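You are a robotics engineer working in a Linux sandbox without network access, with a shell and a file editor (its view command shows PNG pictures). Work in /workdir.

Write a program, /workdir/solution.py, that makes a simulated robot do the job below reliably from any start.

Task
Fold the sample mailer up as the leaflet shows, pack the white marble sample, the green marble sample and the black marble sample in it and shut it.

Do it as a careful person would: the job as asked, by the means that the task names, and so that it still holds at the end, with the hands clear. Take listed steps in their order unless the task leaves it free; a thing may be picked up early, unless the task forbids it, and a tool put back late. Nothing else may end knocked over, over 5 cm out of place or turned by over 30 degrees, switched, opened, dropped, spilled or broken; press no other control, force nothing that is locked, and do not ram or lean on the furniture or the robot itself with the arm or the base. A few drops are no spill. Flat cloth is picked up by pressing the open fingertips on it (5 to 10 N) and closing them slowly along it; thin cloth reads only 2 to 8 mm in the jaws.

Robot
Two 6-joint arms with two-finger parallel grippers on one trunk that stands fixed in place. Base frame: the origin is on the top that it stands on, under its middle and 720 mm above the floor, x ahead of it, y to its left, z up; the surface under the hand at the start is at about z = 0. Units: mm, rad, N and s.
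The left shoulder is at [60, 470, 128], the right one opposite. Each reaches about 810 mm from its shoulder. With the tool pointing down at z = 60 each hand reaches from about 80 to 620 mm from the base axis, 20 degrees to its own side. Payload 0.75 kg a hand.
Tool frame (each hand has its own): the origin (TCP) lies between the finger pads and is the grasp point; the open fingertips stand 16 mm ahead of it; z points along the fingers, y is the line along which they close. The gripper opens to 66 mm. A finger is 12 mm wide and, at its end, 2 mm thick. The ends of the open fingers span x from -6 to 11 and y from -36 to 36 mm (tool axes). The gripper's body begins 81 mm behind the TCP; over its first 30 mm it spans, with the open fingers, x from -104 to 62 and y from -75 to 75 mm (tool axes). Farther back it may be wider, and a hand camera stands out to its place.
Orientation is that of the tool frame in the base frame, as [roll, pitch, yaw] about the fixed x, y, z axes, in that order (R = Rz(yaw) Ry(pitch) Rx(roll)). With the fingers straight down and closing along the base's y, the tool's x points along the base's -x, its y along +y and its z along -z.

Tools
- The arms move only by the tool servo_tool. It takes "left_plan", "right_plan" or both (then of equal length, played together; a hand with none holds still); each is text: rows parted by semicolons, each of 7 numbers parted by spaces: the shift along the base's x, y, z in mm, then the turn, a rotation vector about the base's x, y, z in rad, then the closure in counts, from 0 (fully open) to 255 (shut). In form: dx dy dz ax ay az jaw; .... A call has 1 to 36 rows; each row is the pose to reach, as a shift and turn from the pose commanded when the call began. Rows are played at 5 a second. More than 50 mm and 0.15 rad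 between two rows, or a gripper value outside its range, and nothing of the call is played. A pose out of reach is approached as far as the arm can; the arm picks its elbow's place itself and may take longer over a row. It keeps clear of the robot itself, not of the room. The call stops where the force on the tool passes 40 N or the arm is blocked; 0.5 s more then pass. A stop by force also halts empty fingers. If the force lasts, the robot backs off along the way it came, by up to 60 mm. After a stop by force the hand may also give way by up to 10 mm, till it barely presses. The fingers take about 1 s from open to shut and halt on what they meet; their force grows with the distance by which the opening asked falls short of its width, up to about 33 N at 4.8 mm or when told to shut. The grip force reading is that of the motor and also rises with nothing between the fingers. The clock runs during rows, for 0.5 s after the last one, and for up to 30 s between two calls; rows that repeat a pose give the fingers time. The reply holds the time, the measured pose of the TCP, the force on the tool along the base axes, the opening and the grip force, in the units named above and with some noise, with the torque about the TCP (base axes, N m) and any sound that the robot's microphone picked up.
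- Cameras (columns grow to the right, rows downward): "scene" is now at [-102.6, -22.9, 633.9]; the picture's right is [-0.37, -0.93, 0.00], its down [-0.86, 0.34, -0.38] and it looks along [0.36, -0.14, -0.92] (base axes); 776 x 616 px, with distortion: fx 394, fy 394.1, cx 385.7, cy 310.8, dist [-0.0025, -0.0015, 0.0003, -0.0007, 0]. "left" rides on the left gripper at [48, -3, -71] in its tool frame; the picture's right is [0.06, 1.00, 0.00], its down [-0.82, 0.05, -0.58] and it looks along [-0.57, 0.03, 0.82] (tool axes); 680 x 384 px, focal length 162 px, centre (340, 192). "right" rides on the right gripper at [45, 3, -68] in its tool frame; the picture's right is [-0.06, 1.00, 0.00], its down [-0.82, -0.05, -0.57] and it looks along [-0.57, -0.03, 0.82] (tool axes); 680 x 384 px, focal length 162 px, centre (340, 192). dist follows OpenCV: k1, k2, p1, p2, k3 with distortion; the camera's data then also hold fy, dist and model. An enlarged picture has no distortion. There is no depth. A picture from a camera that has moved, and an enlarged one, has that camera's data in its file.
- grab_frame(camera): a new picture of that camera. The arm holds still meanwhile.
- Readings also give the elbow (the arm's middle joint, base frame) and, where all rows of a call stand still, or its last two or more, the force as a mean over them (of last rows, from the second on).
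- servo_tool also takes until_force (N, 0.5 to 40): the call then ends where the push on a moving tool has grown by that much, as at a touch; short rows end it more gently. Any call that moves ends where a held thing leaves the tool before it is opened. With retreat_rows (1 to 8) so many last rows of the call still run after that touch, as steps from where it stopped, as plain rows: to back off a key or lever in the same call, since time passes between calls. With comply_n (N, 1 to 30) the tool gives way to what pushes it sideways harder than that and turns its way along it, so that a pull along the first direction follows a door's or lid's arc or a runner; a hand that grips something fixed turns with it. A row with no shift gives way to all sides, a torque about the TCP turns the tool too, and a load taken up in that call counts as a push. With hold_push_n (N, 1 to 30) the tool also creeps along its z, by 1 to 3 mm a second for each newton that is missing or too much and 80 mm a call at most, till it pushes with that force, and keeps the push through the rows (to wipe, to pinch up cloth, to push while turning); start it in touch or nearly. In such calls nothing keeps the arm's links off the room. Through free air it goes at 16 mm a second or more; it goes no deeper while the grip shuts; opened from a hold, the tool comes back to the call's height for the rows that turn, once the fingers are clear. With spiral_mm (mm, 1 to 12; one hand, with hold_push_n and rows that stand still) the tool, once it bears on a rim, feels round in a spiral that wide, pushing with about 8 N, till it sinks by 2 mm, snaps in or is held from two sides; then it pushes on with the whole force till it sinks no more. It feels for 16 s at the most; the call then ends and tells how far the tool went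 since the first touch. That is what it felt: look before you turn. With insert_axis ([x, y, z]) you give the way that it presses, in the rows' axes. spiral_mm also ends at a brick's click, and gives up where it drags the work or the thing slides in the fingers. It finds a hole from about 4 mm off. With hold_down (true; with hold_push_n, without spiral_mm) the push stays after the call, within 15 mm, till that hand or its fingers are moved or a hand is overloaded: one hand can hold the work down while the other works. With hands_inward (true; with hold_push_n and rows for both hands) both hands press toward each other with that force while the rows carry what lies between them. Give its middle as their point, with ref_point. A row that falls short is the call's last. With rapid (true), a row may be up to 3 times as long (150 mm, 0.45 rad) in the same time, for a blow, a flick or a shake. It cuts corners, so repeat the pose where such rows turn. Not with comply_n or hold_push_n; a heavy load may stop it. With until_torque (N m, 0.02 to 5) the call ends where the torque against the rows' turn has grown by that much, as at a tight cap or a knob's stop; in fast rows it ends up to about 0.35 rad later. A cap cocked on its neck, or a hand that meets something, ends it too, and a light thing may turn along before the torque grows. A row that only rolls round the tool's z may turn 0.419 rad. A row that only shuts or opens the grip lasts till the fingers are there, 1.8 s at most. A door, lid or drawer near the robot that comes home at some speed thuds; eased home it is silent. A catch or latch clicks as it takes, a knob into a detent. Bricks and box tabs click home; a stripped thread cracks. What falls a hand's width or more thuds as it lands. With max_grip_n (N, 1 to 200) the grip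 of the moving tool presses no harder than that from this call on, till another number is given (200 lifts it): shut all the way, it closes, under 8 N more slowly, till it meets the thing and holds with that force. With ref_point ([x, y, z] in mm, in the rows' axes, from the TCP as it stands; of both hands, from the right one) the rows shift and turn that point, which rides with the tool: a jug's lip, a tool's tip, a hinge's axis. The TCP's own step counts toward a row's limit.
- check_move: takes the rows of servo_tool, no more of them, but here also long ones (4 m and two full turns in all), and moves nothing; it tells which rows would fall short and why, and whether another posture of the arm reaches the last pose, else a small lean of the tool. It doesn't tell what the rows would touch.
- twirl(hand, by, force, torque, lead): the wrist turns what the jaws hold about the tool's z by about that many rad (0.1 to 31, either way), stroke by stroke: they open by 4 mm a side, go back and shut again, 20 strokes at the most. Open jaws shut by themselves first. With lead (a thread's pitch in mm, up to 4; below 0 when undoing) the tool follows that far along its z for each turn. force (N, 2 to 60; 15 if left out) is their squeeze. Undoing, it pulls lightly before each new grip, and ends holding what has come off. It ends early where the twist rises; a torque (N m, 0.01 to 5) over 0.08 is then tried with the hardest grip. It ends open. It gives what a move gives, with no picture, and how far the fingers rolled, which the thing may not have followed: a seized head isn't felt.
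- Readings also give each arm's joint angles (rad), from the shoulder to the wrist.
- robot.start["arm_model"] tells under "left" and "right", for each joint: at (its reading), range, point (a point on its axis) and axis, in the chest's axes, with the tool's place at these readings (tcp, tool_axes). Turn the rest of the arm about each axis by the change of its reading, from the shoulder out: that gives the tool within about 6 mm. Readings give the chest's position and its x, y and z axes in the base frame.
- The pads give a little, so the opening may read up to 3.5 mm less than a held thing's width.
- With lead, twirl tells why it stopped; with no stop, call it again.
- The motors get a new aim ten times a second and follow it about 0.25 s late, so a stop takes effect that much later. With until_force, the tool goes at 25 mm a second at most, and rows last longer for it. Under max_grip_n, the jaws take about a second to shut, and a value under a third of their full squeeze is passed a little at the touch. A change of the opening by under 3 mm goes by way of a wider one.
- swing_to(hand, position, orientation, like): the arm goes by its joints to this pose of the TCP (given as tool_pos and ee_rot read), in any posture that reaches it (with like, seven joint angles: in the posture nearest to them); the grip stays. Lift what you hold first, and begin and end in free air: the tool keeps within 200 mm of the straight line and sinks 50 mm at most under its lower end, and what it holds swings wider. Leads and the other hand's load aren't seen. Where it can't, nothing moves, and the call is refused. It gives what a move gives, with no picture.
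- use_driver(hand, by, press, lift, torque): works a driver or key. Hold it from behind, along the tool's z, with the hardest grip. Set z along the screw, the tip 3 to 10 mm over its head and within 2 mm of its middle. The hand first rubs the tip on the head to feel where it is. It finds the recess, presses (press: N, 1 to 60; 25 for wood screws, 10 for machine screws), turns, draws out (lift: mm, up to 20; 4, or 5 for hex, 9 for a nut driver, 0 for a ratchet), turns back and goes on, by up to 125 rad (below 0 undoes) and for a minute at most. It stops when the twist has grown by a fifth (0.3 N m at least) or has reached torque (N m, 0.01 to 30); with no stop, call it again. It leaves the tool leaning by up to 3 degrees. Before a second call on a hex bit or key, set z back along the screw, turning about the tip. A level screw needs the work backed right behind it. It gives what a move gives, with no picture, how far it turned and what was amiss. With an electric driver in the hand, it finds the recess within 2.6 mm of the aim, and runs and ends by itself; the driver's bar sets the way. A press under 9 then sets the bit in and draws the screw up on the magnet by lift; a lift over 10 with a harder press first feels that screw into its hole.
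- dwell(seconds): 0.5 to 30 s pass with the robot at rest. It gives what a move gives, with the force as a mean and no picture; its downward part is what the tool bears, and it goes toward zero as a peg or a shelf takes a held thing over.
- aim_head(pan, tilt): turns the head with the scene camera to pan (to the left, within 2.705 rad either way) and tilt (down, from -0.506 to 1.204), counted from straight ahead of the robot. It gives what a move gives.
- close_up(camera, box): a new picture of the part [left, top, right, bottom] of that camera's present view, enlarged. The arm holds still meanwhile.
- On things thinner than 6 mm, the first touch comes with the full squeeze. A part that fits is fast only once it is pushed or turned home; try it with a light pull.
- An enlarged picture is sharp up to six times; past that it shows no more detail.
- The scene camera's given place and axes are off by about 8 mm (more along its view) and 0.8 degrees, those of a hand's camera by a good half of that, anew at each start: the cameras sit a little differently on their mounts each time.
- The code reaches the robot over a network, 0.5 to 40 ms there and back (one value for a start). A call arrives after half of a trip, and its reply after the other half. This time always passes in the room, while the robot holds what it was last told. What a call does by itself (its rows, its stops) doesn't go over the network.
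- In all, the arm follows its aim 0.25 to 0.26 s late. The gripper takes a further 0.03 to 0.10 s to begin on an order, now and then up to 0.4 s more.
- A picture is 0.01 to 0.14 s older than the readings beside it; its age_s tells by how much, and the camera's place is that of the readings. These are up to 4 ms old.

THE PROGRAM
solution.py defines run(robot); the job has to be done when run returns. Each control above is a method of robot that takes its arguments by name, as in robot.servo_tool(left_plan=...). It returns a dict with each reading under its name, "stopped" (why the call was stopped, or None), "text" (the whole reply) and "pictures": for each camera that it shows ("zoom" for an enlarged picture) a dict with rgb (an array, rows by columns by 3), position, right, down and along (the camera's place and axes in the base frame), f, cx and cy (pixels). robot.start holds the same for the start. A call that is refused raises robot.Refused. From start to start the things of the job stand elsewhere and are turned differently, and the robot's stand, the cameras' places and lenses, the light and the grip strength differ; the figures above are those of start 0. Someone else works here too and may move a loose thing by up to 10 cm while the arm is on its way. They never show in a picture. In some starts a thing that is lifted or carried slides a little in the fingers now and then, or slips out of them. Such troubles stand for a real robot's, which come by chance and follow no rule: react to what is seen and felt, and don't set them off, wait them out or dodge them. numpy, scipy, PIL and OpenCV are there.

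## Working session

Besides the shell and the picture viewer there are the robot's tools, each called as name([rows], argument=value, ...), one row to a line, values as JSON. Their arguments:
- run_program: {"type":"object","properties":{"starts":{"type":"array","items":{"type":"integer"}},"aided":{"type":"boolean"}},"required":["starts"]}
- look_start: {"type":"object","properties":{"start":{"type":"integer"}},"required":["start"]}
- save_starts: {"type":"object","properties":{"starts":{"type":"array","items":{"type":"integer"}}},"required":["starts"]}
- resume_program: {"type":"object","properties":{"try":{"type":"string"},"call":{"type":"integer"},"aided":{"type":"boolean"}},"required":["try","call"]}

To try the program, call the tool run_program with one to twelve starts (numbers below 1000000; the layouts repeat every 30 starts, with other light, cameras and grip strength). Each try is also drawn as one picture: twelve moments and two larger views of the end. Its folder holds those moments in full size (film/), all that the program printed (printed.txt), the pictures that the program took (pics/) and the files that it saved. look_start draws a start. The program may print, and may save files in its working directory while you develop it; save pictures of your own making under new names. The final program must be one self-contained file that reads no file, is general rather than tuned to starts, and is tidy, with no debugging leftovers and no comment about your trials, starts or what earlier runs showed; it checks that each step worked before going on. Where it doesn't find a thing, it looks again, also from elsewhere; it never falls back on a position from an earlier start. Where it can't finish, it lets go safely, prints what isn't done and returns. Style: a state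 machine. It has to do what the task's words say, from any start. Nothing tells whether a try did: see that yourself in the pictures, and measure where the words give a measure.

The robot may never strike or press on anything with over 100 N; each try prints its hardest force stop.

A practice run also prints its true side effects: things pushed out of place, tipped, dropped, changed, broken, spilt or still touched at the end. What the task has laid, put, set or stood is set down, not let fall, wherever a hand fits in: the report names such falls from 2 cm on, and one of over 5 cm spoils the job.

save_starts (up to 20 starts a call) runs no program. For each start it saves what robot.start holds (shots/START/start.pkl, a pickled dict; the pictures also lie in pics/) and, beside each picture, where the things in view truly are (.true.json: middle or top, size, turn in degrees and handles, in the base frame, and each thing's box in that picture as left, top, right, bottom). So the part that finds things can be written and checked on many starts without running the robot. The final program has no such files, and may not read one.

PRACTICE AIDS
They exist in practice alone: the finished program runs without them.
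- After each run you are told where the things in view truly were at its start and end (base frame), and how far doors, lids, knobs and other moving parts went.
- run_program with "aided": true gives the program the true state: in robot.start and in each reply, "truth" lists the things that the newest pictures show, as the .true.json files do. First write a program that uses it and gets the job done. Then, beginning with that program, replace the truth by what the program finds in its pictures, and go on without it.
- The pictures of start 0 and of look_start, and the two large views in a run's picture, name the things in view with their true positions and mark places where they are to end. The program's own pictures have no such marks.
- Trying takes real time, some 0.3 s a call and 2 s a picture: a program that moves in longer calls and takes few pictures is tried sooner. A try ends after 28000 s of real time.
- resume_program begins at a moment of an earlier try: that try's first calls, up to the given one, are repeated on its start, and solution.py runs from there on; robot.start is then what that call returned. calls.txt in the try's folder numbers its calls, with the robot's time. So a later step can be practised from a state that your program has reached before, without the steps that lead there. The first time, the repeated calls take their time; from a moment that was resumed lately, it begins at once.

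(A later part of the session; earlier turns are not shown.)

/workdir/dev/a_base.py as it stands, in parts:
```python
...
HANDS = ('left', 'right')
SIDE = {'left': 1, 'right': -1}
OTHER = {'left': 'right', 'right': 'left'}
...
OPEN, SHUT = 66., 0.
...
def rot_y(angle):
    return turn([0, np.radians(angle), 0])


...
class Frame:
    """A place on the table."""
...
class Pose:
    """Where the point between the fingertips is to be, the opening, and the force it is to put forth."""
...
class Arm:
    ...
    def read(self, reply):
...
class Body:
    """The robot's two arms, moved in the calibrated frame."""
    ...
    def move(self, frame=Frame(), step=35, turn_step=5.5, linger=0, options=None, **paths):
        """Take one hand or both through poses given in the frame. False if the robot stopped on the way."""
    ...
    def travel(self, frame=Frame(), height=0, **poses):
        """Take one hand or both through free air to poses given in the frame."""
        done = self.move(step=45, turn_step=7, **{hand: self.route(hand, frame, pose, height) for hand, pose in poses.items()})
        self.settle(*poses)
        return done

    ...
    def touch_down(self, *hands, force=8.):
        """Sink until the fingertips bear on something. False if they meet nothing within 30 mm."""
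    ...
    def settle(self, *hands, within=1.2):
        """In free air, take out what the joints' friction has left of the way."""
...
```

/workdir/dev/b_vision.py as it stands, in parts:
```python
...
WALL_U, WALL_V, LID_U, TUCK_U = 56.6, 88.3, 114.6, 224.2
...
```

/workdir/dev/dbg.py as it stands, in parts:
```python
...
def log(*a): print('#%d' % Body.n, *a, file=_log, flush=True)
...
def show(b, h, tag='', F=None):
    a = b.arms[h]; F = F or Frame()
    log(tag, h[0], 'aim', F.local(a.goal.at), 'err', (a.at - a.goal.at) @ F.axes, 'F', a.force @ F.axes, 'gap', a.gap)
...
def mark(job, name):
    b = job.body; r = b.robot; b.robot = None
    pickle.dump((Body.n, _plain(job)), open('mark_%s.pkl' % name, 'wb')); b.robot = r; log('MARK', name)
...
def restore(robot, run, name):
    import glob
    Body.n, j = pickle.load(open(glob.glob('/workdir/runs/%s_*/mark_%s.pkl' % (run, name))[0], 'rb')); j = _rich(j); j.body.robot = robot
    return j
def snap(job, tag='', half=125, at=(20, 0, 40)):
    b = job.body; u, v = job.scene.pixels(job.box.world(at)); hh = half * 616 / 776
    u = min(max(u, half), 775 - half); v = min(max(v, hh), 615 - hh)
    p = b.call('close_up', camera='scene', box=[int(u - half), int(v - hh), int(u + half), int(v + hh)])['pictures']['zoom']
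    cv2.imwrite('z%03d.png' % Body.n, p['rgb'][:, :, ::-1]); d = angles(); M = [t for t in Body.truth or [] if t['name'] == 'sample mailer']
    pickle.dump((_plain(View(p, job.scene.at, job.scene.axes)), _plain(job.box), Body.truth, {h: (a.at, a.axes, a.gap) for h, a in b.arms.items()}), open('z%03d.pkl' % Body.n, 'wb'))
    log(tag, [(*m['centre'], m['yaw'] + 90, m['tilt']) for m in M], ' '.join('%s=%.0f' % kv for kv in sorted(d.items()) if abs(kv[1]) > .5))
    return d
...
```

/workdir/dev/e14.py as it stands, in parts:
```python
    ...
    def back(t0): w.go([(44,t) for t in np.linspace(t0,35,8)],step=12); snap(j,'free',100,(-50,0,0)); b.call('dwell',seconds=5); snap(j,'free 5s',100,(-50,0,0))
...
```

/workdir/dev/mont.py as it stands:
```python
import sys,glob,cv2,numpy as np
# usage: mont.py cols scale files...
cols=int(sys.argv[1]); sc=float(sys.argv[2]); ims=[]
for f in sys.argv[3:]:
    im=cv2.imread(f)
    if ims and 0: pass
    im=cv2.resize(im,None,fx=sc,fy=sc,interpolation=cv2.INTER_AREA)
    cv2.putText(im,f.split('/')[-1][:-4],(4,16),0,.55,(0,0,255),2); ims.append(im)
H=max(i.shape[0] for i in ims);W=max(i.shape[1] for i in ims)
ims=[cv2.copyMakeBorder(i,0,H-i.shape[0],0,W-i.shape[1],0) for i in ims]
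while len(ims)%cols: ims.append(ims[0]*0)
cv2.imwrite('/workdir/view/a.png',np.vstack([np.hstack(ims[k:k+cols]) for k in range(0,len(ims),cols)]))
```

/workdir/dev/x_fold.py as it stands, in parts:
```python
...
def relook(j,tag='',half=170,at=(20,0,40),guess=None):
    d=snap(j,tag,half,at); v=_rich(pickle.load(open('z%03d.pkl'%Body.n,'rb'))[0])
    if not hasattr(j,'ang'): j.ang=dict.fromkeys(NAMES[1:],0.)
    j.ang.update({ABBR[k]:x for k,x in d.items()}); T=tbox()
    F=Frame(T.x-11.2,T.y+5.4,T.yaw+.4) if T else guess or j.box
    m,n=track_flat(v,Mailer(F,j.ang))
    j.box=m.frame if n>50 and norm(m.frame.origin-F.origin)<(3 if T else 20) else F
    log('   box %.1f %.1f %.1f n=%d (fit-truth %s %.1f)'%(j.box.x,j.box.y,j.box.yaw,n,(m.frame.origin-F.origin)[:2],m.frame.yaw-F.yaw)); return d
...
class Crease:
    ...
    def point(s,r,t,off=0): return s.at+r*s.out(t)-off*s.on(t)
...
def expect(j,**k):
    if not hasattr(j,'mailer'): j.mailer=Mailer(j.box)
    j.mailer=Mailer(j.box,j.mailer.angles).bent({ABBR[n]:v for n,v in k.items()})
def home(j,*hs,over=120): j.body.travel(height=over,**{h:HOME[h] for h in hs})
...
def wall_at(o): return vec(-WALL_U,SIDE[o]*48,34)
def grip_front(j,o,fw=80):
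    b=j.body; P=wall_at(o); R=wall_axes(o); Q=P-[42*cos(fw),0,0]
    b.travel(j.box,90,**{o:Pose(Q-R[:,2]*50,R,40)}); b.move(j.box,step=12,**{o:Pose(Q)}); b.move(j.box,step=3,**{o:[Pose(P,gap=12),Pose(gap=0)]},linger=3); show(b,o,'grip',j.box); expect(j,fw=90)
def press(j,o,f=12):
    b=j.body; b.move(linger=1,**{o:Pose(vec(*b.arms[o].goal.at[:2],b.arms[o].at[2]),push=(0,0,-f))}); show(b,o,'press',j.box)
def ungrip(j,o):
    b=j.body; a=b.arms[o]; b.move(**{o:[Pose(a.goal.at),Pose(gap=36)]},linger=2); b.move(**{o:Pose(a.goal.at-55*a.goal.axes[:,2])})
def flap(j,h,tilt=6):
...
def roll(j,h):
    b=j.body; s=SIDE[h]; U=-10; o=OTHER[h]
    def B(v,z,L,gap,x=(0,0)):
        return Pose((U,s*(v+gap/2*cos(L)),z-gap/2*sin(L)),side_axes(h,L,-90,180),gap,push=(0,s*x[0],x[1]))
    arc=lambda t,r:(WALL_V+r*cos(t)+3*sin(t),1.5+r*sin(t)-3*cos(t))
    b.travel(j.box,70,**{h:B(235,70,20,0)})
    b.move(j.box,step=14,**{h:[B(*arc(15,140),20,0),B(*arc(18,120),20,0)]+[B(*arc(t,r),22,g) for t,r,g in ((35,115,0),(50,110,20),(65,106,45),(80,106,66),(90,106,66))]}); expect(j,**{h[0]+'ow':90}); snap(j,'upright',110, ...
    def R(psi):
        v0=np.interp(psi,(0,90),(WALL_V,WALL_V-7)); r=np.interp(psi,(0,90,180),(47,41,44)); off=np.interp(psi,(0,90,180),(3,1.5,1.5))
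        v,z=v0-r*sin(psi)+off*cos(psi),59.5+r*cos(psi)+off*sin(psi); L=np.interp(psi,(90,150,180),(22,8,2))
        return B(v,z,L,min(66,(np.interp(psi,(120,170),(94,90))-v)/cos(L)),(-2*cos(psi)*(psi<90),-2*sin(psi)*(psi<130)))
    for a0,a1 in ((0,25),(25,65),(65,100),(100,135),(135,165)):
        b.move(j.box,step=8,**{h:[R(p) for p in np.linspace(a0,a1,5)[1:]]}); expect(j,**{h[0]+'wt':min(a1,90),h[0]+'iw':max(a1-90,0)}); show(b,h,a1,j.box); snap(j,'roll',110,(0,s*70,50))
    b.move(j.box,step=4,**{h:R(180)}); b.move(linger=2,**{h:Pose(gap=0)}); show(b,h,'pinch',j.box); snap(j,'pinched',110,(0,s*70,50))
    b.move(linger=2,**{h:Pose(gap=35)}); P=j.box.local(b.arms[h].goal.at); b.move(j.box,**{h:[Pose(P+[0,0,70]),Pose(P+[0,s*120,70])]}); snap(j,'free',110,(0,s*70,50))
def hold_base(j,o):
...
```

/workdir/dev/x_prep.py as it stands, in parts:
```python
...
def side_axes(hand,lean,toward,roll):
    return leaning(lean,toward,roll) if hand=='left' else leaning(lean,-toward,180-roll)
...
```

```bash
cd /workdir; dev/L 110 200
```

```text
/workdir/runs/038_start29
#456 grip l aim [-56.6 48. 34. ] err [-2. -1.3 -0.3] F [-1.5 2.9 -0.8] gap 1.9
#459 tilt l aim [-56.6 51.8 38. ] err [-1.9 -1.3 0.2] F [ 0.7 -4.5 -0.2] gap 1.9
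#460 tilted [(255, -8, 11, 0, 6)] bw=72 fw=90 lbe=77 lfe=79 low=6 rbe=72 rfe=81
#461 under r 108.8 t 4.1 F [-1.8 -1.9 2.1] hold [ 0.9 -4. -0.8] [-58.5 50.6 38.2]
#463 press l aim [-56.6 48. 33.8] err [ 0.5 -0.1 -0.5] F [-0.1 2.8 21. ] gap 1.9
#464 down @258,-7,1.0 bw=72 fw=90 lbe=77 lfe=79 low=1 rbe=72 rfe=81 riw=2 row=6 rwt=3
#465 raised r 107.4 t 88.5 F [-2.4 -3.6 -0.8] hold [-0.3 2. 20.3] [-56.3 47.7 33.3]
#467 @258,-7,1.0 fw=90 lbe=77 lfe=79 low=1 rbe=88 rfe=89 riw=6 row=85 rwt=7
#469 @258,-7,1.0 bw=72 fw=90 lbe=77 lfe=79 low=1 rfe=86 riw=1 row=44 rwt=1
#469 MARK rightup
#473 upright @258,-7,1.0 fw=90 lbe=77 lfe=79 low=1 rbe=88 rfe=89 riw=4 row=87 rwt=4
#474 25 r aim [-10. -81.8 96.7] err [0.4 1.3 1.8] F [-1.5 -3.9 2.4] gap 26.0
#475 roll @258,-7,1.0 fw=90 lbe=77 lfe=79 low=1 rbe=92 rfe=90 riw=14 row=90 rwt=16
#476 65 r aim [-10. -69.7 69.4] err [-0.1 0.3 0. ] F [-1. -1. 2.5] gap 52.2
#477 roll @258,-7,1.0 bw=72 fw=90 lbe=77 lfe=79 low=1 rbe=98 rfe=90 riw=14 row=90 rwt=55
#478 100 r aim [-10. -67.2 44.2] err [ 0. 0.9 -0.2] F [-1.8 -3.2 2.7] gap 57.3
#479 roll @258,-7,1.0 bw=72 fw=90 lbe=77 lfe=79 low=1 rbe=96 rfe=90 riw=51 row=90 rwt=54
#480 135 r aim [-10. -71.5 26.2] err [1.4 2.5 4.7] F [-2.9 -3.7 6. ] gap 44.5
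#481 roll @258,-7,1.0 bw=72 fw=90 lbe=77 lfe=79 low=1 rbe=92 rfe=90 riw=89 row=90 rwt=40
#482 165 r aim [-10. -79.5 16.9] err [ 1.7 6.3 10. ] F [-0.7 -3.8 10.3] gap 34.1
#483 roll @258,-7,1.0 bw=72 fw=90 lbe=77 lfe=79 low=1 rbe=89 rfe=90 riw=109 row=89 rwt=33
#485 pinch r aim [-10. -84.9 15.3] err [ 1.6 10.8 10.8] F [-0.1 4.6 11.8] gap 32.1
#486 pinched @258,-8,1.0 bw=73 fw=90 lbe=77 lfe=79 low=1 rbe=89 rfe=90 riw=112 row=90 rwt=33
#488 !! stopped in row 4 (right hand): the held thing left the tool; the commanded pose is now the measured one
#489 free @256,-10,0.0 bw=73 fw=89 lbe=77 lfe=79 low=1 rbe=85 rfe=88 riw=77 row=66 rwt=34
#497 side @255,-11,-1.0 rwt=28
#497 box 243.9 -4.5 -0.6 n=92 (fit-truth [0.1 1.1] 0.0)
#497 MARK rightside
#502 grip r aim [-56.6 -48. 34. ] err [0.7 1.2 0.2] F [-1.5 -0.4 0.6] gap 1.7
#505 tilt r aim [-56.6 -51.8 38. ] err [ 1.1 0. -0.1] F [ 0.4 2.9 -0.6] gap 1.7
#506 tilted [(256, -12, 11, -1, 6)] fw=89 lfe=79 rbe=72 rfe=85 riw=62 row=44 rwt=28
#507 under r 109.4 t 2.8 F [-0.6 1.4 2.8] hold [ 0.6 2.7 -0.3] [-55.5 -51.9 38. ]
#509 press r aim [-56.6 -48. 34. ] err [ 1.5 -1. -0.3] F [-2.1 -1. 18.9] gap 1.7
#510 down @257,-13,-2.0 fw=90 lbe=77 lfe=79 liw=2 low=4 lwt=2 rbe=72 rfe=86 riw=62 row=44 rwt=28
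#511 raised r 105.6 t 88.2 F [-0.1 1.7 -0.2] hold [-1.2 -2.1 18.1] [-55.2 -48.9 33.7]
#513 @257,-13,-2.0 fw=90 lfe=89 liw=6 low=84 lwt=7 rbe=72 rfe=85 riw=62 row=44 rwt=28
#515 @257,-13,-2.0 bw=73 fw=90 lfe=89 liw=1 low=44 lwt=1 rbe=72 rfe=86 riw=62 row=44 rwt=28
#515 MARK leftup
#519 upright @257,-13,-2.0 fw=90 lbe=88 lfe=89 liw=4 low=86 lwt=4 rfe=86 riw=62 row=44 rwt=28
#520 25 l aim [-10. 81.8 96.7] err [ 0.5 -2.2 0.6] F [-1.4 4.1 1.7] gap 26.4
#521 roll @257,-13,-2.0 fw=90 lbe=91 lfe=90 liw=13 low=90 lwt=16 rfe=86 riw=62 row=44 rwt=28
#522 65 l aim [-10. 69.7 69.4] err [ 0.3 -0.9 -2.2] F [-0. 0.4 3.9] gap 52.8
#523 roll @257,-13,-2.0 fw=90 lbe=97 lfe=91 liw=14 low=90 lwt=59 rbe=72 rfe=86 riw=62 row=44 rwt=28
#524 100 l aim [-10. 67.2 44.2] err [ 0.7 1.1 -2.3] F [-1. 2.7 3.2] gap 57.5
#525 roll @257,-13,-2.0 fw=90 lbe=98 lfe=92 liw=55 low=90 lwt=54 rbe=72 rfe=86 riw=62 row=44 rwt=28
#526 135 l aim [-10. 71.5 26.2] err [-0.7 -2.6 3.3] F [-2.4 4.5 5.7] gap 41.9
#527 roll @257,-13,-2.0 fw=90 lbe=89 lfe=92 liw=89 low=88 lwt=46 rbe=72 rfe=86 riw=62 row=44 rwt=28
#528 165 l aim [-10. 79.5 16.9] err [-0.3 -5.9 8.8] F [-3.8 5. 13.6] gap 29.2
#529 roll @257,-13,-2.0 fw=90 lbe=89 lfe=92 liw=111 low=89 lwt=38 rbe=72 rfe=86 riw=62 row=44 rwt=28
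#531 pinch l aim [-10. 84.9 15.3] err [-0.6 -9.7 10.2] F [-0.8 -1.7 16. ] gap 26.0
#532 pinched @257,-13,-2.0 fw=90 lbe=89 lfe=92 liw=114 low=90 lwt=40 rbe=72 rfe=86 riw=62 row=44 rwt=28
#533 !! left hand out of reach, approached as far as the arm can: row 1 (row 1: the arm can't take that pose from this posture; short by 0.0 mm and 0.052 rad)
#535 free @257,-13,-1.0 bw=76 fw=90 lfe=92 liw=63 low=51 lwt=30 rbe=72 rfe=86 riw=62 row=44 rwt=28
#542 side @257,-12,-1.0 liw=63 lwt=30 rwt=28
#542 box 245.8 -6.6 -0.6 n=33 (fit-truth [0.3 0.3] -0.4)
#542 MARK leftside
```

```bash
cd /workdir; d=runs/038_start29; python3 dev/mont.py 3 0.6 $d/z460.png $d/z467.png $d/z479.png $d/z486.png $d/z489.png $d/z542.png; cat >> dev/x_fold.py <<'EOF'
def grip_tuck(j,o,bw=73,to=91):
    b=j.body; back=Crease((WALL_U,SIDE[o]*40),180); r=TUCK_U-WALL_U+26
    def P(x,r,gap): return Pose(back.point(r,x),rot_y(90-x).T.T@side_axes(o,15,-90,90),gap)
    b.travel(j.box,250,**{o:P(bw,r+45,60)}); b.move(j.box,step=12,**{o:P(bw,r,60)}); b.move(j.box,step=8,**{o:[P(82,r,20),P(to,r,0)]},linger=3); expect(j,bw=to); show(b,o,'tuck',j.box)
def ungrip_front(j,o):
    b=j.body; P=wall_at(o); b.move(j.box,step=2,**{o:[Pose(P),Pose(P+[1.5,0,0])]+[Pose(gap=g) for g in (6,10,15,22,36)]},linger=1); a=b.arms[o]; b.move(**{o:Pose(a.goal.at-55*a.goal.axes[:,2])})
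EOF
sed -i 's/b.move(linger=2,\*\*{h:Pose(gap=35)})/b.move(linger=2,**{h:Pose(gap=46)})/' dev/x_fold.py
cat > dev/e18.py <<'EOF'
def run(robot):
    j=restore(robot,'038','rightup'); b=j.body
    ungrip_front(j,'left'); snap(j,'free',130); grip_tuck(j,'left'); snap(j,'tuck',130); roll(j,'right'); log(b.heard); ungrip(j,'left'); snap(j,'free',130); mark(j,'right')
EOF
dev/mk.sh a_base.py b_vision.py c_model.py dbg.py x_prep.py x_fold.py e18.py; dev/D
```

```text
   l [123.  46. 225.] q456 [0.4 2.  2.6] j5 lim 0.18 MISS 8
   l [113.  40. 187.] q456 [0.4 1.7 2.5] j3 lim 0.16 j5 lim 0.19
   r [-10. -70.  69.] q456 [ 0.4  0.8 -2.4]  body:right wing 1 body:lid 6   
   r [-10. -67.  44.] q456 [ 0.3  0.7 -2.3] body:lid 1 body:right wing 0     
   r [-10. -71.  26.] q456 [ 0.2  0.9 -2.2] body:lid 1 body:right wing 0     
   r [-10. -79.  17.] q456 [ 0.1  1.  -2.1] body:lid 1 body:right wing 1     
   r [-10. -85.  15.] q456 [ 0.1  1.  -2.1] body:lid 1 body:right wing 1     
   r [-10. -85.  15.] q456 [ 0.1  1.  -2.1] body:lid 1 body:right wing 1     
   r [-10. -85.  15.] q456 [ 0.1  1.  -2.1] body:lid 1 body:right wing 1  
   r [ -10. -205.   85.] q456 [ 0.1  1.1 -2.3] body:lid 0 body:tuck 0 body:right wing 1
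```

View /workdir/view/a.png

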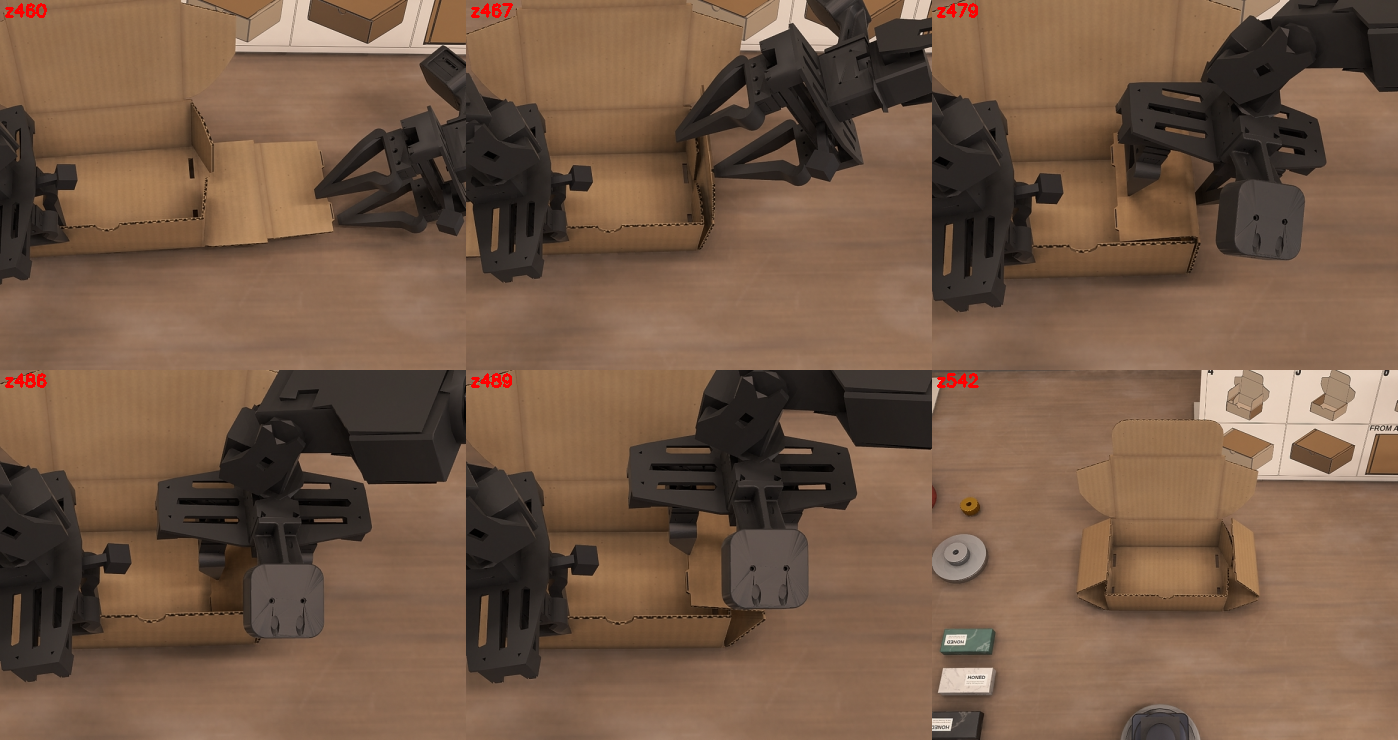

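```bash
cd /workdir; python3 - <<'EOF'
s=open('dev/x_fold.py').read()
a=s.index('def grip_tuck('); b=s.index('def ungrip_front(')
s=s[:a]+'''def grip_tuck(j,o,bw=73,to=91):
    b=j.body; back=Crease((WALL_U,SIDE[o]*48),180); r=TUCK_U-WALL_U+22
    def P(x,gap,dv=0): return Pose(back.point(r,x)+[0,SIDE[o]*dv,0],side_axes(o,25,np.interp(x,(73,90),(-70,-90)),np.interp(x,(73,90),(70,90))),gap)
    b.travel(j.box,150,**{o:P(bw+3,60,110)}); b.move(j.box,step=15,**{o:P(bw+3,60)}); b.move(j.box,step=8,**{o:[P(84,20),P(to,0)]},linger=3); expect(j,bw=to); show(b,o,'tuck',j.box)
'''+s[b:]
s=s.replace("s=SIDE[h]; U=-10; o=OTHER[h]","s=SIDE[h]; U=-15; o=OTHER[h]")
open('dev/x_fold.py','w').write(s)
EOF
dev/mk.sh a_base.py b_vision.py c_model.py dbg.py x_prep.py x_fold.py e18.py; dev/D
```

```text
   r [-15. -70.  69.] q456 [ 0.4  0.8 -2.3]  body:lid 8 body:right wing 5   
   r [-15. -67.  44.] q456 [ 0.3  0.7 -2.3] body:lid 6 body:right wing 5    
   r [-15. -71.  26.] q456 [ 0.2  0.8 -2.2] body:lid 6 body:right wing 5    
   r [-15. -79.  17.] q456 [ 0.1  0.9 -2.1] body:lid 6 body:right wing 6    
   r [-15. -85.  15.] q456 [ 0.1  1.  -2.1] body:lid 6 body:right wing 6    
   r [-15. -85.  15.] q456 [ 0.1  1.  -2.1] body:lid 6 body:right wing 6    
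   r [-15. -85.  15.] q456 [ 0.1  1.  -2.1] body:lid 6 body:right wing 6 
   r [ -15. -205.   85.] q456 [ 0.1  1.1 -2.3] body:lid 5 body:tuck 5 body:right wing 5
```

resume_program(try="038_start29", call=469, aided=true)

```text
start 29: the program ran to its end; ended at 860 s after 31 calls; force stops 0; side effects: none; picture: runs/039_start29/film.png
truly, at the start (base frame, mm): sample mailer middle [56.0, -273.0, 2.0], turned -98.0 degrees; marble sample middle [264.0, -22.0, 8.0], turned -92.0 degrees; sample mailer inside top [60.0, -274.0, 3.0], turned -98.0 degrees; marble sample middle [400.0, -10.0, 8.0], turned -176.0 degrees; marble sample middle [221.0, 112.0, 8.0], turned -149.0 degrees; tumbler barrel middle [415.0, 425.0, 50.0], turned -90.0 degrees; thumb nut middle [395.0, 315.0, 8.0], turned 90.0 degrees; barrel lid middle [295.0, 315.0, 13.0], turned -90.0 degrees; tumbler frame middle [365.0, 663.0, 48.0], turned -90.0 degrees; leaflet middle [628.0, 640.0, 133.0], turned -90.0 degrees; sample mailer tuck flap middle [303.0, -308.0, 2.0], turned to -0.0 degrees (shut 90.0, open 0.0); leaflet middle [510.0, -277.0, 133.0], turned -85.0 degrees; sample mailer right lid wing middle [211.0, -394.0, 2.0], turned to 0.0 degrees (shut 90.0, open 0.0); sample mailer lid middle [223.0, -297.0, 2.0], turned to -0.0 degrees (shut 90.0, open 0.0); sample mailer right back ear middle [124.0, -394.0, 2.0], turned to 0.0 degrees (shut 90.0, open 0.0); sample mailer back wall middle [140.0, -285.0, 2.0], turned to -0.0 degrees (shut 90.0, open 0.0)
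truly, at the end (base frame, mm): sample mailer middle [242.0, -3.0, 2.0], turned -89.0 degrees; marble sample middle [93.0, 268.0, 8.0], turned -91.0 degrees; sample mailer inside top [246.0, -3.0, 3.0], turned -89.0 degrees; marble sample middle [152.0, 277.0, 8.0], turned 90.0 degrees; marble sample middle [33.0, 275.0, 8.0], turned 90.0 degrees; sample mailer tuck flap middle [310.0, -2.0, 194.0], turned to 2.5 degrees (shut 90.0, open 0.0); sample mailer right lid wing middle [309.0, -101.0, 115.0], turned to -1.5 degrees (shut 90.0, open 0.0); sample mailer right wall top middle [243.0, -88.0, 61.0], turned to 69.6 degrees (shut 90.0, open 0.0); sample mailer left lid wing middle [305.0, 96.0, 115.0], turned to 0.2 degrees (shut 90.0, open 0.0); sample mailer right outer wall middle [243.0, -92.0, 31.0], turned to 89.8 degrees (shut 90.0, open 0.0); sample mailer right inner wall middle [243.0, -84.0, 33.0], turned to 108.9 degrees (shut 90.0, open 0.0); sample mailer right back ear middle [277.0, -88.0, 31.0], turned to 89.5 degrees (shut 90.0, open 0.0); sample mailer right front ear middle [208.0, -89.0, 32.0], turned to 89.5 degrees (shut 90.0, open 0.0); sample mailer lid middle [306.0, -2.0, 114.0], turned to 1.4 degrees (shut 90.0, open 0.0); sample mailer left back ear middle [275.0, 88.0, 31.0], turned to 76.6 degrees (shut 90.0, open 0.0); sample mailer back wall middle [301.0, -2.0, 31.0], turned to 85.0 degrees (shut 90.0, open 0.0)
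truly, parts that move: sample mailer tuck flap turns from 90 (shut) to 0 (open) degrees: -0 at the start, -0 to 4.3 on the way, 2.5 at the end; sample mailer right lid wing turns from 90 (shut) to 0 (open) degrees: 0 at the start, -1.5 to 0.3 on the way, -1.5 at the end; sample mailer lid turns from 90 (shut) to 0 (open) degrees: -0 at the start, -0.2 to 2.5 on the way, 1.4 at the end; sample mailer right back ear turns from 90 (shut) to 0 (open) degrees: 0 at the start, 0 to 90 on the way, 89.5 at the end; sample mailer back wall turns from 90 (shut) to 0 (open) degrees: -0 at the start, -0 to 85.1 on the way, 85 at the end; sample mailer right wall top turns from 90 (shut) to 0 (open) degrees: -0.1 at the start, -0.1 to 91.6 on the way, 69.6 at the end; sample mailer right inner wall turns from 90 (shut) to 0 (open) degrees: 0.1 at the start, 0.1 to 109.8 on the way, 108.9 at the end; sample mailer right outer wall turns from 90 (shut) to 0 (open) degrees: 0 at the start, 0 to 90.4 on the way, 89.8 at the end
```

```bash
cd /workdir; dev/L 110 200
```

```text
/workdir/runs/039_start29
#472 free @258,-7,0.0 fw=87 lbe=77 lfe=79 low=1 rbe=72 rfe=83 riw=1 row=44 rwt=1
#476 tuck l aim [ 53.3 48. 191.1] err [0.1 0. 0.9] F [ 3.1 -3.4 1.7] gap 1.7
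#477 tuck @240,-5,1.0 bw=83 l=2 lbe=77 rbe=77 rfe=81 riw=1 row=38 rwt=1 tf=4
#481 upright @240,-4,1.0 bw=84 fw=84 l=2 rbe=89 rfe=89 riw=4 row=85 rwt=4 tf=4
#482 25 r aim [-15. -81.8 96.7] err [0.5 1.5 1.3] F [-0.4 -4. 1.9] gap 25.8
#483 roll @239,-4,1.0 bw=84 fw=84 l=2 rbe=90 rfe=90 riw=12 row=90 rwt=14 tf=4
#484 65 r aim [-15. -69.7 69.4] err [-0.3 2.6 0.9] F [1.2 0.4 3.3] gap 52.4
#485 roll @239,-3,1.0 bw=84 fw=84 l=2 rbe=90 rfe=90 riw=13 row=90 rwt=54 tf=4
#486 100 r aim [-15. -67.2 44.2] err [-0.3 0.1 -1.6] F [-1.4 -2.3 2.1] gap 57.1
#487 roll @239,-4,1.0 bw=84 fw=84 l=2 rbe=89 rfe=89 riw=14 row=88 rwt=90 tf=4
#488 135 r aim [-15. -71.5 26.2] err [0.2 3.2 2.9] F [-2.1 -1.6 2.4] gap 41.5
#489 roll @239,-5,1.0 bw=84 fw=84 l=2 rbe=89 rfe=89 riw=40 row=88 rwt=92 tf=4
#490 !! stopped in row 4 (right hand): the held thing left the tool; the commanded pose is now the measured one
#490 165 r aim [-14.1 -74.1 22.2] err [0. 0. 0.] F [0.8 0.9 2.4] gap 25.1
#491 roll @240,-3,1.0 bw=84 fw=84 l=2 rbe=89 rfe=89 riw=66 rlw=-2 row=89 rwt=92 tf=4
#493 pinch r aim [-15. -84.9 15.3] err [2.2 3.8 8.6] F [0.8 1. 5.3] gap 8.5
#494 pinched @241,-3,1.0 bw=85 fw=84 l=2 rbe=90 rfe=90 riw=110 rlw=-2 row=90 rwt=70 tf=3
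#497 free @241,-3,1.0 bw=85 l=1 lbe=77 rbe=90 rfe=90 riw=109 rlw=-2 row=90 rwt=70 tf=3
#497 
#500 free @242,-3,1.0 bw=85 l=1 lbe=77 rbe=90 rfe=90 riw=109 rlw=-2 row=90 rwt=70 tf=2
#500 MARK right
```

```bash
cd /workdir; cat >> dev/x_fold.py <<'EOF'
def seat(j,h):
    b=j.body; s=SIDE[h]; R=side_axes(h,12,-90,180)
    b.travel(j.box,90,**{h:Pose((-15,s*84,72),R,SHUT)}); b.move(j.box,step=4,**{h:Pose((-15,s*84,64))}); b.touch_down(h,force=6); b.arms[h].bias[:]=0; press(j,h,12); snap(j,'seated',110,(0,s*70,50))
    b.move(j.box,**{h:[Pose((-15,s*84,85)),Pose((-15,s*200,85))]}); snap(j,'free',110,(0,s*70,50))
EOF
cat >> dev/dbg.py <<'EOF'
_call2 = Body.call
def _c2(s, control, **k):
    r = _call2(s, control, **k)
    with open('texts.txt', 'a') as f: f.write('#%d %s %s\n%s\n' % (Body.n, control, sorted(r), r['text']))
    return r
Body.call = _c2
EOF
cat > dev/e18.py <<'EOF'
def run(robot):
    j=restore(robot,'039','right'); b=j.body; home(j,*HANDS); j.box=Frame(231,3,1); relook(j,'',200); expect(j,row=90,rwt=70,riw=109,bw=85)
    seat(j,'right'); h='left'
    grip_front(j,OTHER[h],86); flap(j,h); roll(j,h); ungrip(j,OTHER[h]); seat(j,'left'); home(j,*HANDS); relook(j,'side',200); snap(j,'',90,(0,0,30)); mark(j,'tray')
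EOF
dev/mk.sh a_base.py b_vision.py c_model.py dbg.py x_prep.py x_fold.py e18.py; dev/D | tail -5
```

```text
(no output)
```

resume_program(try="039_start29", call=500, aided=true)

```text
start 29: the program ran to its end; ended at 976 s after 82 calls; force stops 0; side effects: none; picture: runs/040_start29/film.png
truly, at the start (base frame, mm): sample mailer middle [56.0, -273.0, 2.0], turned -98.0 degrees; marble sample middle [264.0, -22.0, 8.0], turned -92.0 degrees; sample mailer inside top [60.0, -274.0, 3.0], turned -98.0 degrees; marble sample middle [400.0, -10.0, 8.0], turned -176.0 degrees; marble sample middle [221.0, 112.0, 8.0], turned -149.0 degrees; tumbler barrel middle [415.0, 425.0, 50.0], turned -90.0 degrees; thumb nut middle [395.0, 315.0, 8.0], turned 90.0 degrees; barrel lid middle [295.0, 315.0, 13.0], turned -90.0 degrees; tumbler frame middle [365.0, 663.0, 48.0], turned -90.0 degrees; leaflet middle [628.0, 640.0, 133.0], turned -90.0 degrees; sample mailer tuck flap middle [303.0, -308.0, 2.0], turned to -0.0 degrees (shut 90.0, open 0.0); leaflet middle [510.0, -277.0, 133.0], turned -85.0 degrees; sample mailer right lid wing middle [211.0, -394.0, 2.0], turned to 0.0 degrees (shut 90.0, open 0.0); sample mailer lid middle [223.0, -297.0, 2.0], turned to -0.0 degrees (shut 90.0, open 0.0); sample mailer right back ear middle [124.0, -394.0, 2.0], turned to 0.0 degrees (shut 90.0, open 0.0); sample mailer back wall middle [140.0, -285.0, 2.0], turned to -0.0 degrees (shut 90.0, open 0.0)
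truly, at the end (base frame, mm): sample mailer middle [257.0, -14.0, 2.0], turned -87.0 degrees; marble sample middle [93.0, 268.0, 8.0], turned -91.0 degrees; sample mailer inside top [261.0, -14.0, 3.0], turned -87.0 degrees; marble sample middle [152.0, 277.0, 8.0], turned 90.0 degrees; marble sample middle [33.0, 275.0, 8.0], turned 90.0 degrees; barrel lid middle [295.0, 315.0, 13.0], turned -90.0 degrees; tumbler barrel middle [415.0, 425.0, 50.0], turned -90.0 degrees; thumb nut middle [395.0, 315.0, 8.0], turned 90.0 degrees; bearing block middle [240.0, 585.0, 14.0], turned -93.0 degrees; bearing block middle [240.0, 645.0, 14.0], turned -80.0 degrees; leaflet middle [540.0, -282.0, 133.0], turned -92.0 degrees; sample mailer left lid wing middle [316.0, 88.0, 115.0], turned to 0.2 degrees (shut 90.0, open 0.0); sample mailer right lid wing middle [328.0, -108.0, 115.0], turned to -1.4 degrees (shut 90.0, open 0.0); sample mailer right wall top middle [264.0, -139.0, 50.0], turned to 51.1 degrees (shut 90.0, open 0.0); sample mailer left wall top middle [252.0, 71.0, 61.0], turned to 69.5 degrees (shut 90.0, open 0.0); sample mailer right inner wall middle [262.0, -110.0, 60.0], turned to 63.7 degrees (shut 90.0, open 0.0)
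truly, parts that move: sample mailer tuck flap turns from 90 (shut) to 0 (open) degrees: -0 at the start, -0 to 4.3 on the way, 2.5 at the end; sample mailer right lid wing turns from 90 (shut) to 0 (open) degrees: 0 at the start, -1.5 to 0.3 on the way, -1.4 at the end; sample mailer lid turns from 90 (shut) to 0 (open) degrees: -0 at the start, -0.2 to 2.5 on the way, 0.8 at the end; sample mailer right back ear turns from 90 (shut) to 0 (open) degrees: 0 at the start, 0 to 90 on the way, 82.6 at the end; sample mailer back wall turns from 90 (shut) to 0 (open) degrees: -0 at the start, -0 to 85.2 on the way, 85.2 at the end; sample mailer left front ear turns from 90 (shut) to 0 (open) degrees: 78.8 at the start, 78.8 to 90.1 on the way, 89.5 at the end; sample mailer front wall turns from 90 (shut) to 0 (open) degrees: 89.5 at the start, 83.6 to 89.9 on the way, 87.7 at the end; sample mailer right inner wall turns from 90 (shut) to 0 (open) degrees: 1.4 at the start, 1.3 to 109.8 on the way, 63.7 at the end
```

```bash
cd /workdir; dev/L 110 200; d=$(ls -d runs/* | tail -1); grep -i -n 'click\|sound\|heard' $d/texts.txt | cut -c1-300 | sed 's/\[.*\]//' | sort -t: -k2 | awk -F: '{print $2 $3}' | uniq -c | head; sed -n 1,24p $d/texts.txt | cut -c1-420
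```

```text
/workdir/runs/040_start29
#506 @242,-3,1.0 rlw=-2
#506 box 230.5 3.0 1.4 n=83 (fit-truth [-0.3 0.6] -0.0)
#513 press r aim [-15. -84. 62.8] err [ 0.1 0.5 -0.2] F [ 0.5 1.6 20.5] gap 0.0
#514 seated @242,-3,1.0 bw=85 fw=84 l=1 lfe=79 rbe=90 rfe=90 riw=108 rlw=-2 row=90 rwt=70 tf=2
#516 free @241,-9,0.0 bw=85 fw=84 l=1 rbe=90 rfe=90 riw=109 rlw=-2 row=90 rwt=70 tf=2
#522 grip r aim [-56.6 -48. 34. ] err [-0.7 1.3 -1.4] F [-0.2 -1.4 0.3] gap 2.1
#527 tilt r aim [-56.6 -51.8 38. ] err [-0.9 1.7 -0.2] F [ 1.4 3.8 -0.6] gap 2.1
#528 tilted [(240, -8, 11, 1, 6)] bw=85 fw=90 rbe=90 rfe=90 riw=108 row=90 rwt=70
#529 under r 110.4 t 4.2 F [-1.6 0.9 0.8] hold [ 1.7 2. -1.4] [-57.5 -50.2 37.8]
#531 press r aim [-56.6 -48. 33.1] err [-0.9 0.2 -0.6] F [ 2.2 6.5 11.4] gap 2.1
#532 down @240,-8,1.0 fw=90 lbe=77 lfe=79 liw=2 low=4 lwt=2 rbe=88 rfe=89 riw=75 row=82 rwt=54
#533 raised r 107.1 t 87.3 F [-0. 2.1 -0.3] hold [ 0.1 5.2 11.9] [-58.3 -48.2 32.7]
#535 @240,-9,1.0 fw=88 lfe=88 liw=6 low=80 lwt=7 rbe=88 rfe=89 riw=74 row=82 rwt=54
#537 @240,-9,2.0 bw=85 fw=88 lfe=89 liw=1 low=42 lwt=1 rbe=88 rfe=89 riw=74 row=82 rwt=54
#537 MARK leftup
#544 upright @240,-10,1.0 fw=89 lfe=89 liw=4 low=82 lwt=5 rbe=88 rfe=89 riw=74 row=82 rwt=54
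#545 25 l aim [-15. 81.8 96.7] err [ 1.8 1. -0.6] F [-0.3 4.4 0.5] gap 25.8
#546 roll @240,-10,1.0 fw=89 lbe=90 lfe=90 liw=9 low=90 lwt=11 rfe=89 riw=74 row=82 rwt=54
#547 65 l aim [-15. 69.7 69.4] err [ 2. -1. 2.] F [ 1. -0.5 3.2] gap 53.1
#548 roll @240,-10,1.0 fw=89 lbe=90 lfe=90 liw=13 low=90 lwt=52 rfe=89 riw=74 row=82 rwt=54
#549 100 l aim [-15. 67.2 44.2] err [ 2.1 1.1 -1.2] F [-0.7 2.5 2.2] gap 57.2
#550 roll @240,-10,1.0 fw=89 lbe=89 lfe=90 liw=12 low=88 lwt=94 rfe=89 riw=74 row=82 rwt=54
#551 135 l aim [-15. 71.5 26.2] err [ 1.4 -2.7 2.9] F [-1.8 1. 2.2] gap 44.3
#552 roll @240,-10,1.0 fw=89 lbe=90 lfe=90 liw=40 low=88 lwt=95 rbe=88 rfe=89 riw=74 row=82 rwt=54
#553 165 l aim [-15. 79.5 16.9] err [ 1.5 -6.4 5.3] F [-0.4 -2. 3.6] gap 22.8
#554 roll @240,-10,1.0 fw=89 lbe=90 lfe=89 liw=66 low=89 lwt=96 rbe=88 rfe=89 riw=74 row=82 rwt=54
#556 pinch l aim [-15. 84.9 15.3] err [ 1.2 -9.7 8.2] F [ 0.5 -6.9 9.2] gap 15.9
#557 pinched @240,-10,1.0 fw=89 lbe=89 lfe=89 liw=90 low=89 lwt=79 rbe=88 rfe=89 riw=74 row=82 rwt=54
#558 !! left hand out of reach, approached as far as the arm can: row 1 (row 1: the arm can't take that pose from this posture; short by 0.0 mm and 0.052 rad)
#560 free @241,-11,1.0 bw=85 fw=89 lfe=90 liw=109 lwt=69 rbe=88 rfe=89 riw=74 row=82 rwt=54
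#572 press l aim [-15. 84. 25.5] err [ -4.2 11.3 -18.8] F [-0.5 -0.5 0.8] gap 0.0
#573 seated @257,-14,3.0 fw=88 lbe=90 lfe=90 liw=109 low=90 lwt=70 rfe=85 riw=64 row=50 rwt=51
#575 free @257,-14,3.0 fw=88 lfe=90 low=90 lwt=70 rbe=83 rfe=85 riw=64 rlw=-1 row=50 rwt=51
#581 side @257,-14,3.0 lwt=70 riw=64 rlw=-1 rwt=51
#581 box 245.8 -8.6 3.4 n=18 (fit-truth [-0.8 2.4] 0.6)
#582 @257,-14,3.0 lwt=70 riw=64 rlw=-1 rwt=51
#582 MARK tray
#501 servo_tool ['chest axes', 'chest position', 'head pan, tilt', "left joints allow a turn about the tool's z of", 'left_contact_force', 'left_ee_rot', 'left_elbow', 'left_finger_gap', 'left_ft_torque', 'left_gripper_force', 'left_joint angles', 'left_tool_pos', 'pictures', "right joints allow a turn about the tool's z of", 'right_contact_force', 'right_ee_rot', 'right_elbow', 'right_finger_gap', 'right_ft_torque',
time_s: 865.9
left_tool_pos: [251.2, 359.5, 214.4]
left_ee_rot: [-3.093, 0.04, -2.988]
left_contact_force: [2.1, -1.0, 0.2]
left_ft_torque: [-0.03, -0.03, 0.05]
left_finger_gap: 36.1
left_gripper_force: 0.2
left_joint angles: [0.51, -0.499, 0.0, 2.091, 0.014, 1.489, 0.661]
left_elbow: [-18.4, 515.5, 418.4]
right_tool_pos: [284.7, -399.2, 246.2]
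right_ee_rot: [3.103, -0.016, -2.815]
right_contact_force: [-0.1, 0.5, -2.5]
right_ft_torque: [0.01, -0.02, 0.05]
right_finger_gap: 46.1
right_gripper_force: 0.0
right_joint angles: [0.274, -0.394, 0.0, 1.906, 0.037, 1.649, -0.051]
right_elbow: [0.3, -485.6, 429.8]
left joints allow a turn about the tool's z of: [3.665, -2.269]
right joints allow a turn about the tool's z of: [2.967, -2.967]
chest position: [0.0, -0.0, 128.2]
chest axes: [[1.0, 0.0, 0.0], [0.0, 1.0, 0.0], [0.0, 0.0, 1.0]]
head pan, tilt: [0.0, 1.098]
stops so far: 3, the hardest at 40 N
```

```bash
cd /workdir; cat > dev/e18.py <<'EOF'
def run(robot):
    j=restore(robot,'040','tray'); b=j.body; j.box=Frame(246,-8,3.2); h='left'; s=1; a=b.arms[h]
    def P(z,gap,L=0,f=0): return Pose((-15,85,z),side_axes(h,L,-90,180),gap,push=(0,0,-f))
    b.travel(j.box,100,left=P(75,30)); b.move(j.box,step=12,left=P(18,30)); b.settle(h); show(b,h,'in',j.box); snap(j,'',90,(0,70,30))
    b.move(j.box,left=P(18,0),linger=6,options=dict(max_grip_n=7)); show(b,h,'light',j.box); snap(j,'',90,(0,70,30))
    for z,f in ((17,6),(15,10),(12,12),(9,12)):
        b.move(j.box,step=2,left=P(z,0,0,f),linger=1); show(b,h,'down',j.box); snap(j,'',90,(0,70,30))
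    b.move(j.box,left=P(9,0),linger=4,options=dict(max_grip_n=200)); show(b,h,'hard',j.box); snap(j,'',90,(0,70,30))
    b.move(j.box,left=P(9,30),linger=3); b.move(j.box,left=P(80,30)); snap(j,'',90,(0,70,30)); home(j,h); snap(j,'',70,(0,70,30)); mark(j,'t')
EOF
dev/mk.sh a_base.py b_vision.py c_model.py dbg.py x_prep.py x_fold.py e18.py; dev/D | tail -5
```

```text
   l [-15.  85.  12.] q456 [-0.   1.  -1.9] body:lid 4 body:left wing 4     
   l [-15.  85.   9.] q456 [-0.   1.  -1.9] body:lid 3 body:left wing 4     
   l [-15.  85.   9.] q456 [-0.   1.  -1.9] body:lid 3 body:left wing 4     
   l [-15.  85.   9.] q456 [-0.   1.  -1.9] body:lid 3 body:left wing 4     
   l [-15.  85.  80.] q456 [-0.   1.2 -1.9] body:lid 5 body:left wing 6      body:tuck 10
```

resume_program(try="040_start29", call=582, aided=true)

```text
start 29: the program ran to its end; ended at 1007 s after 26 calls; force stops 0; side effects: none; picture: runs/041_start29/film.png
truly, at the start (base frame, mm): sample mailer middle [56.0, -273.0, 2.0], turned -98.0 degrees; marble sample middle [264.0, -22.0, 8.0], turned -92.0 degrees; sample mailer inside top [60.0, -274.0, 3.0], turned -98.0 degrees; marble sample middle [400.0, -10.0, 8.0], turned -176.0 degrees; marble sample middle [221.0, 112.0, 8.0], turned -149.0 degrees; tumbler barrel middle [415.0, 425.0, 50.0], turned -90.0 degrees; thumb nut middle [395.0, 315.0, 8.0], turned 90.0 degrees; barrel lid middle [295.0, 315.0, 13.0], turned -90.0 degrees; tumbler frame middle [365.0, 663.0, 48.0], turned -90.0 degrees; leaflet middle [628.0, 640.0, 133.0], turned -90.0 degrees; sample mailer tuck flap middle [303.0, -308.0, 2.0], turned to -0.0 degrees (shut 90.0, open 0.0); leaflet middle [510.0, -277.0, 133.0], turned -85.0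 degrees; sample mailer right lid wing middle [211.0, -394.0, 2.0], turned to 0.0 degrees (shut 90.0, open 0.0); sample mailer lid middle [223.0, -297.0, 2.0], turned to -0.0 degrees (shut 90.0, open 0.0); sample mailer right back ear middle [124.0, -394.0, 2.0], turned to 0.0 degrees (shut 90.0, open 0.0); sample mailer back wall middle [140.0, -285.0, 2.0], turned to -0.0 degrees (shut 90.0, open 0.0)
truly, at the end (base frame, mm): sample mailer middle [256.0, -15.0, 2.0], turned -87.0 degrees; marble sample middle [93.0, 268.0, 8.0], turned -91.0 degrees; sample mailer inside top [260.0, -15.0, 3.0], turned -87.0 degrees; marble sample middle [152.0, 277.0, 8.0], turned 90.0 degrees; marble sample middle [33.0, 275.0, 8.0], turned 90.0 degrees; barrel lid middle [295.0, 315.0, 13.0], turned -90.0 degrees; tumbler barrel middle [415.0, 425.0, 50.0], turned -90.0 degrees; thumb nut middle [395.0, 315.0, 8.0], turned 90.0 degrees; bearing block middle [240.0, 585.0, 14.0], turned -93.0 degrees; bearing block middle [240.0, 645.0, 14.0], turned -80.0 degrees; leaflet middle [540.0, -282.0, 133.0], turned -92.0 degrees; sample mailer left lid wing middle [317.0, 86.0, 115.0], turned to 0.2 degrees (shut 90.0, open 0.0); sample mailer right lid wing middle [327.0, -110.0, 115.0], turned to -1.4 degrees (shut 90.0, open 0.0); sample mailer right wall top middle [262.0, -140.0, 49.0], turned to 51.0 degrees (shut 90.0, open 0.0); sample mailer left wall top middle [252.0, 70.0, 60.0], turned to 79.8 degrees (shut 90.0, open 0.0); sample mailer right inner wall middle [261.0, -112.0, 60.0], turned to 63.5 degrees (shut 90.0, open 0.0)
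truly, parts that move: sample mailer tuck flap turns from 90 (shut) to 0 (open) degrees: -0 at the start, -0 to 2.5 on the way, 2.4 at the end; sample mailer right lid wing turns from 90 (shut) to 0 (open) degrees: 0 at the start, -1.5 to 0 on the way, -1.4 at the end; sample mailer lid turns from 90 (shut) to 0 (open) degrees: -0 at the start, -0 to 1.4 on the way, 0.6 at the end; sample mailer right back ear turns from 90 (shut) to 0 (open) degrees: 0 at the start, 0 to 89.5 on the way, 82.3 at the end; sample mailer back wall turns from 90 (shut) to 0 (open) degrees: -0 at the start, -0 to 85.2 on the way, 85 at the end; sample mailer right wall top turns from 90 (shut) to 0 (open) degrees: 69.6 at the start, 51 to 70.1 on the way, 51 at the end; sample mailer left lid wing turns from 90 (shut) to 0 (open) degrees: 0.2 at the start, 0.2 to 0.2 on the way, 0.2 at the end; sample mailer right outer wall turns from 90 (shut) to 0 (open) degrees: 89.8 at the start, 50.1 to 89.8 on the way, 50.1 at the end
```

```bash
cd /workdir; dev/L 110 200; d=$(ls -d runs/* | tail -1); grep -i -n 'click\|sound\|heard' $d/texts.txt | cut -c1-200 | head -5; python3 dev/mont.py 2 0.8 $(ls $d/z*.png | tail -1) $(ls $d/z*.png | tail -3 | head -1)
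```

```text
/workdir/runs/041_start29
#588 in l aim [-15. 85. 18.] err [-0.3 0.4 -0.9] F [ 0.5 -0.5 1.9] gap 30.1
#589 @257,-14,3.0 bw=85 fw=88 l=1 lbe=90 lfe=90 liw=109 low=90 lwt=70 rbe=83 rfe=85
#590 light l aim [-15. 85. 18.] err [-0.2 0.8 -1.2] F [ 1.4 -2.7 0.1] gap 8.7
#591 @256,-14,3.0 bw=85 fw=87 l=1 lbe=90 lfe=90 liw=109 low=90 lwt=71 rbe=82 rfe=84
#592 down l aim [-15. 85. 17.] err [-0.1 0.8 -0.5] F [ 0.4 -3.6 4. ] gap 8.6
#593 @256,-14,3.0 bw=85 fw=87 l=1 lbe=90 lfe=90 liw=109 low=90 lwt=71 rbe=82 rfe=84
#594 !! heard: click, click
#594 down l aim [-15. 85. 15.] err [-0.3 0.9 -1.6] F [-0.2 1.5 15.6] gap 8.9
#595 @256,-14,3.0 bw=85 fw=87 l=1 lbe=90 lfe=90 liw=100 low=90 lwt=80 rbe=82 rfe=84
#596 down l aim [-15. 85. 12.] err [-0.2 1. -4. ] F [ 0.1 -3.1 16.1] gap 9.2
#597 @256,-14,3.0 bw=85 fw=87 l=1 lbe=90 lfe=90 liw=100 low=90 lwt=80 rbe=82 rfe=84
#598 down l aim [-15. 85. 9.] err [-0.2 1.1 -4.7] F [ 0.5 -2. 17.7] gap 9.1
#599 @256,-14,3.0 bw=85 fw=87 l=1 lbe=90 lfe=90 liw=100 low=90 lwt=80 rbe=82 rfe=84
#600 hard l aim [-15. 85. 9.] err [ 0.1 0.2 -2.3] F [1.5 0.7 0.2] gap 8.5
#601 [(256, -15, 3, 3, 0)] bw=85 fw=87 l=1 lbe=90 lfe=90 liw=100 low=90 lwt=80 rbe=82 rfe=84
#604 @256,-15,3.0 bw=85 fw=87 l=1 lbe=90 lfe=90 liw=99 low=90 lwt=80 rfe=84 tf=2
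#608 @256,-15,3.0 lwt=80 riw=64 rlw=-1 rwt=51
#608 MARK t
193:#594 servo_tool ['chest axes', 'chest position', 'head pan, tilt', 'heard', "left joints allow a turn about the tool's z of", 'left_contact_force', 'left_ee_rot', 'left_elbow', 'left_finger_gap', 
215:heard: click, click
```

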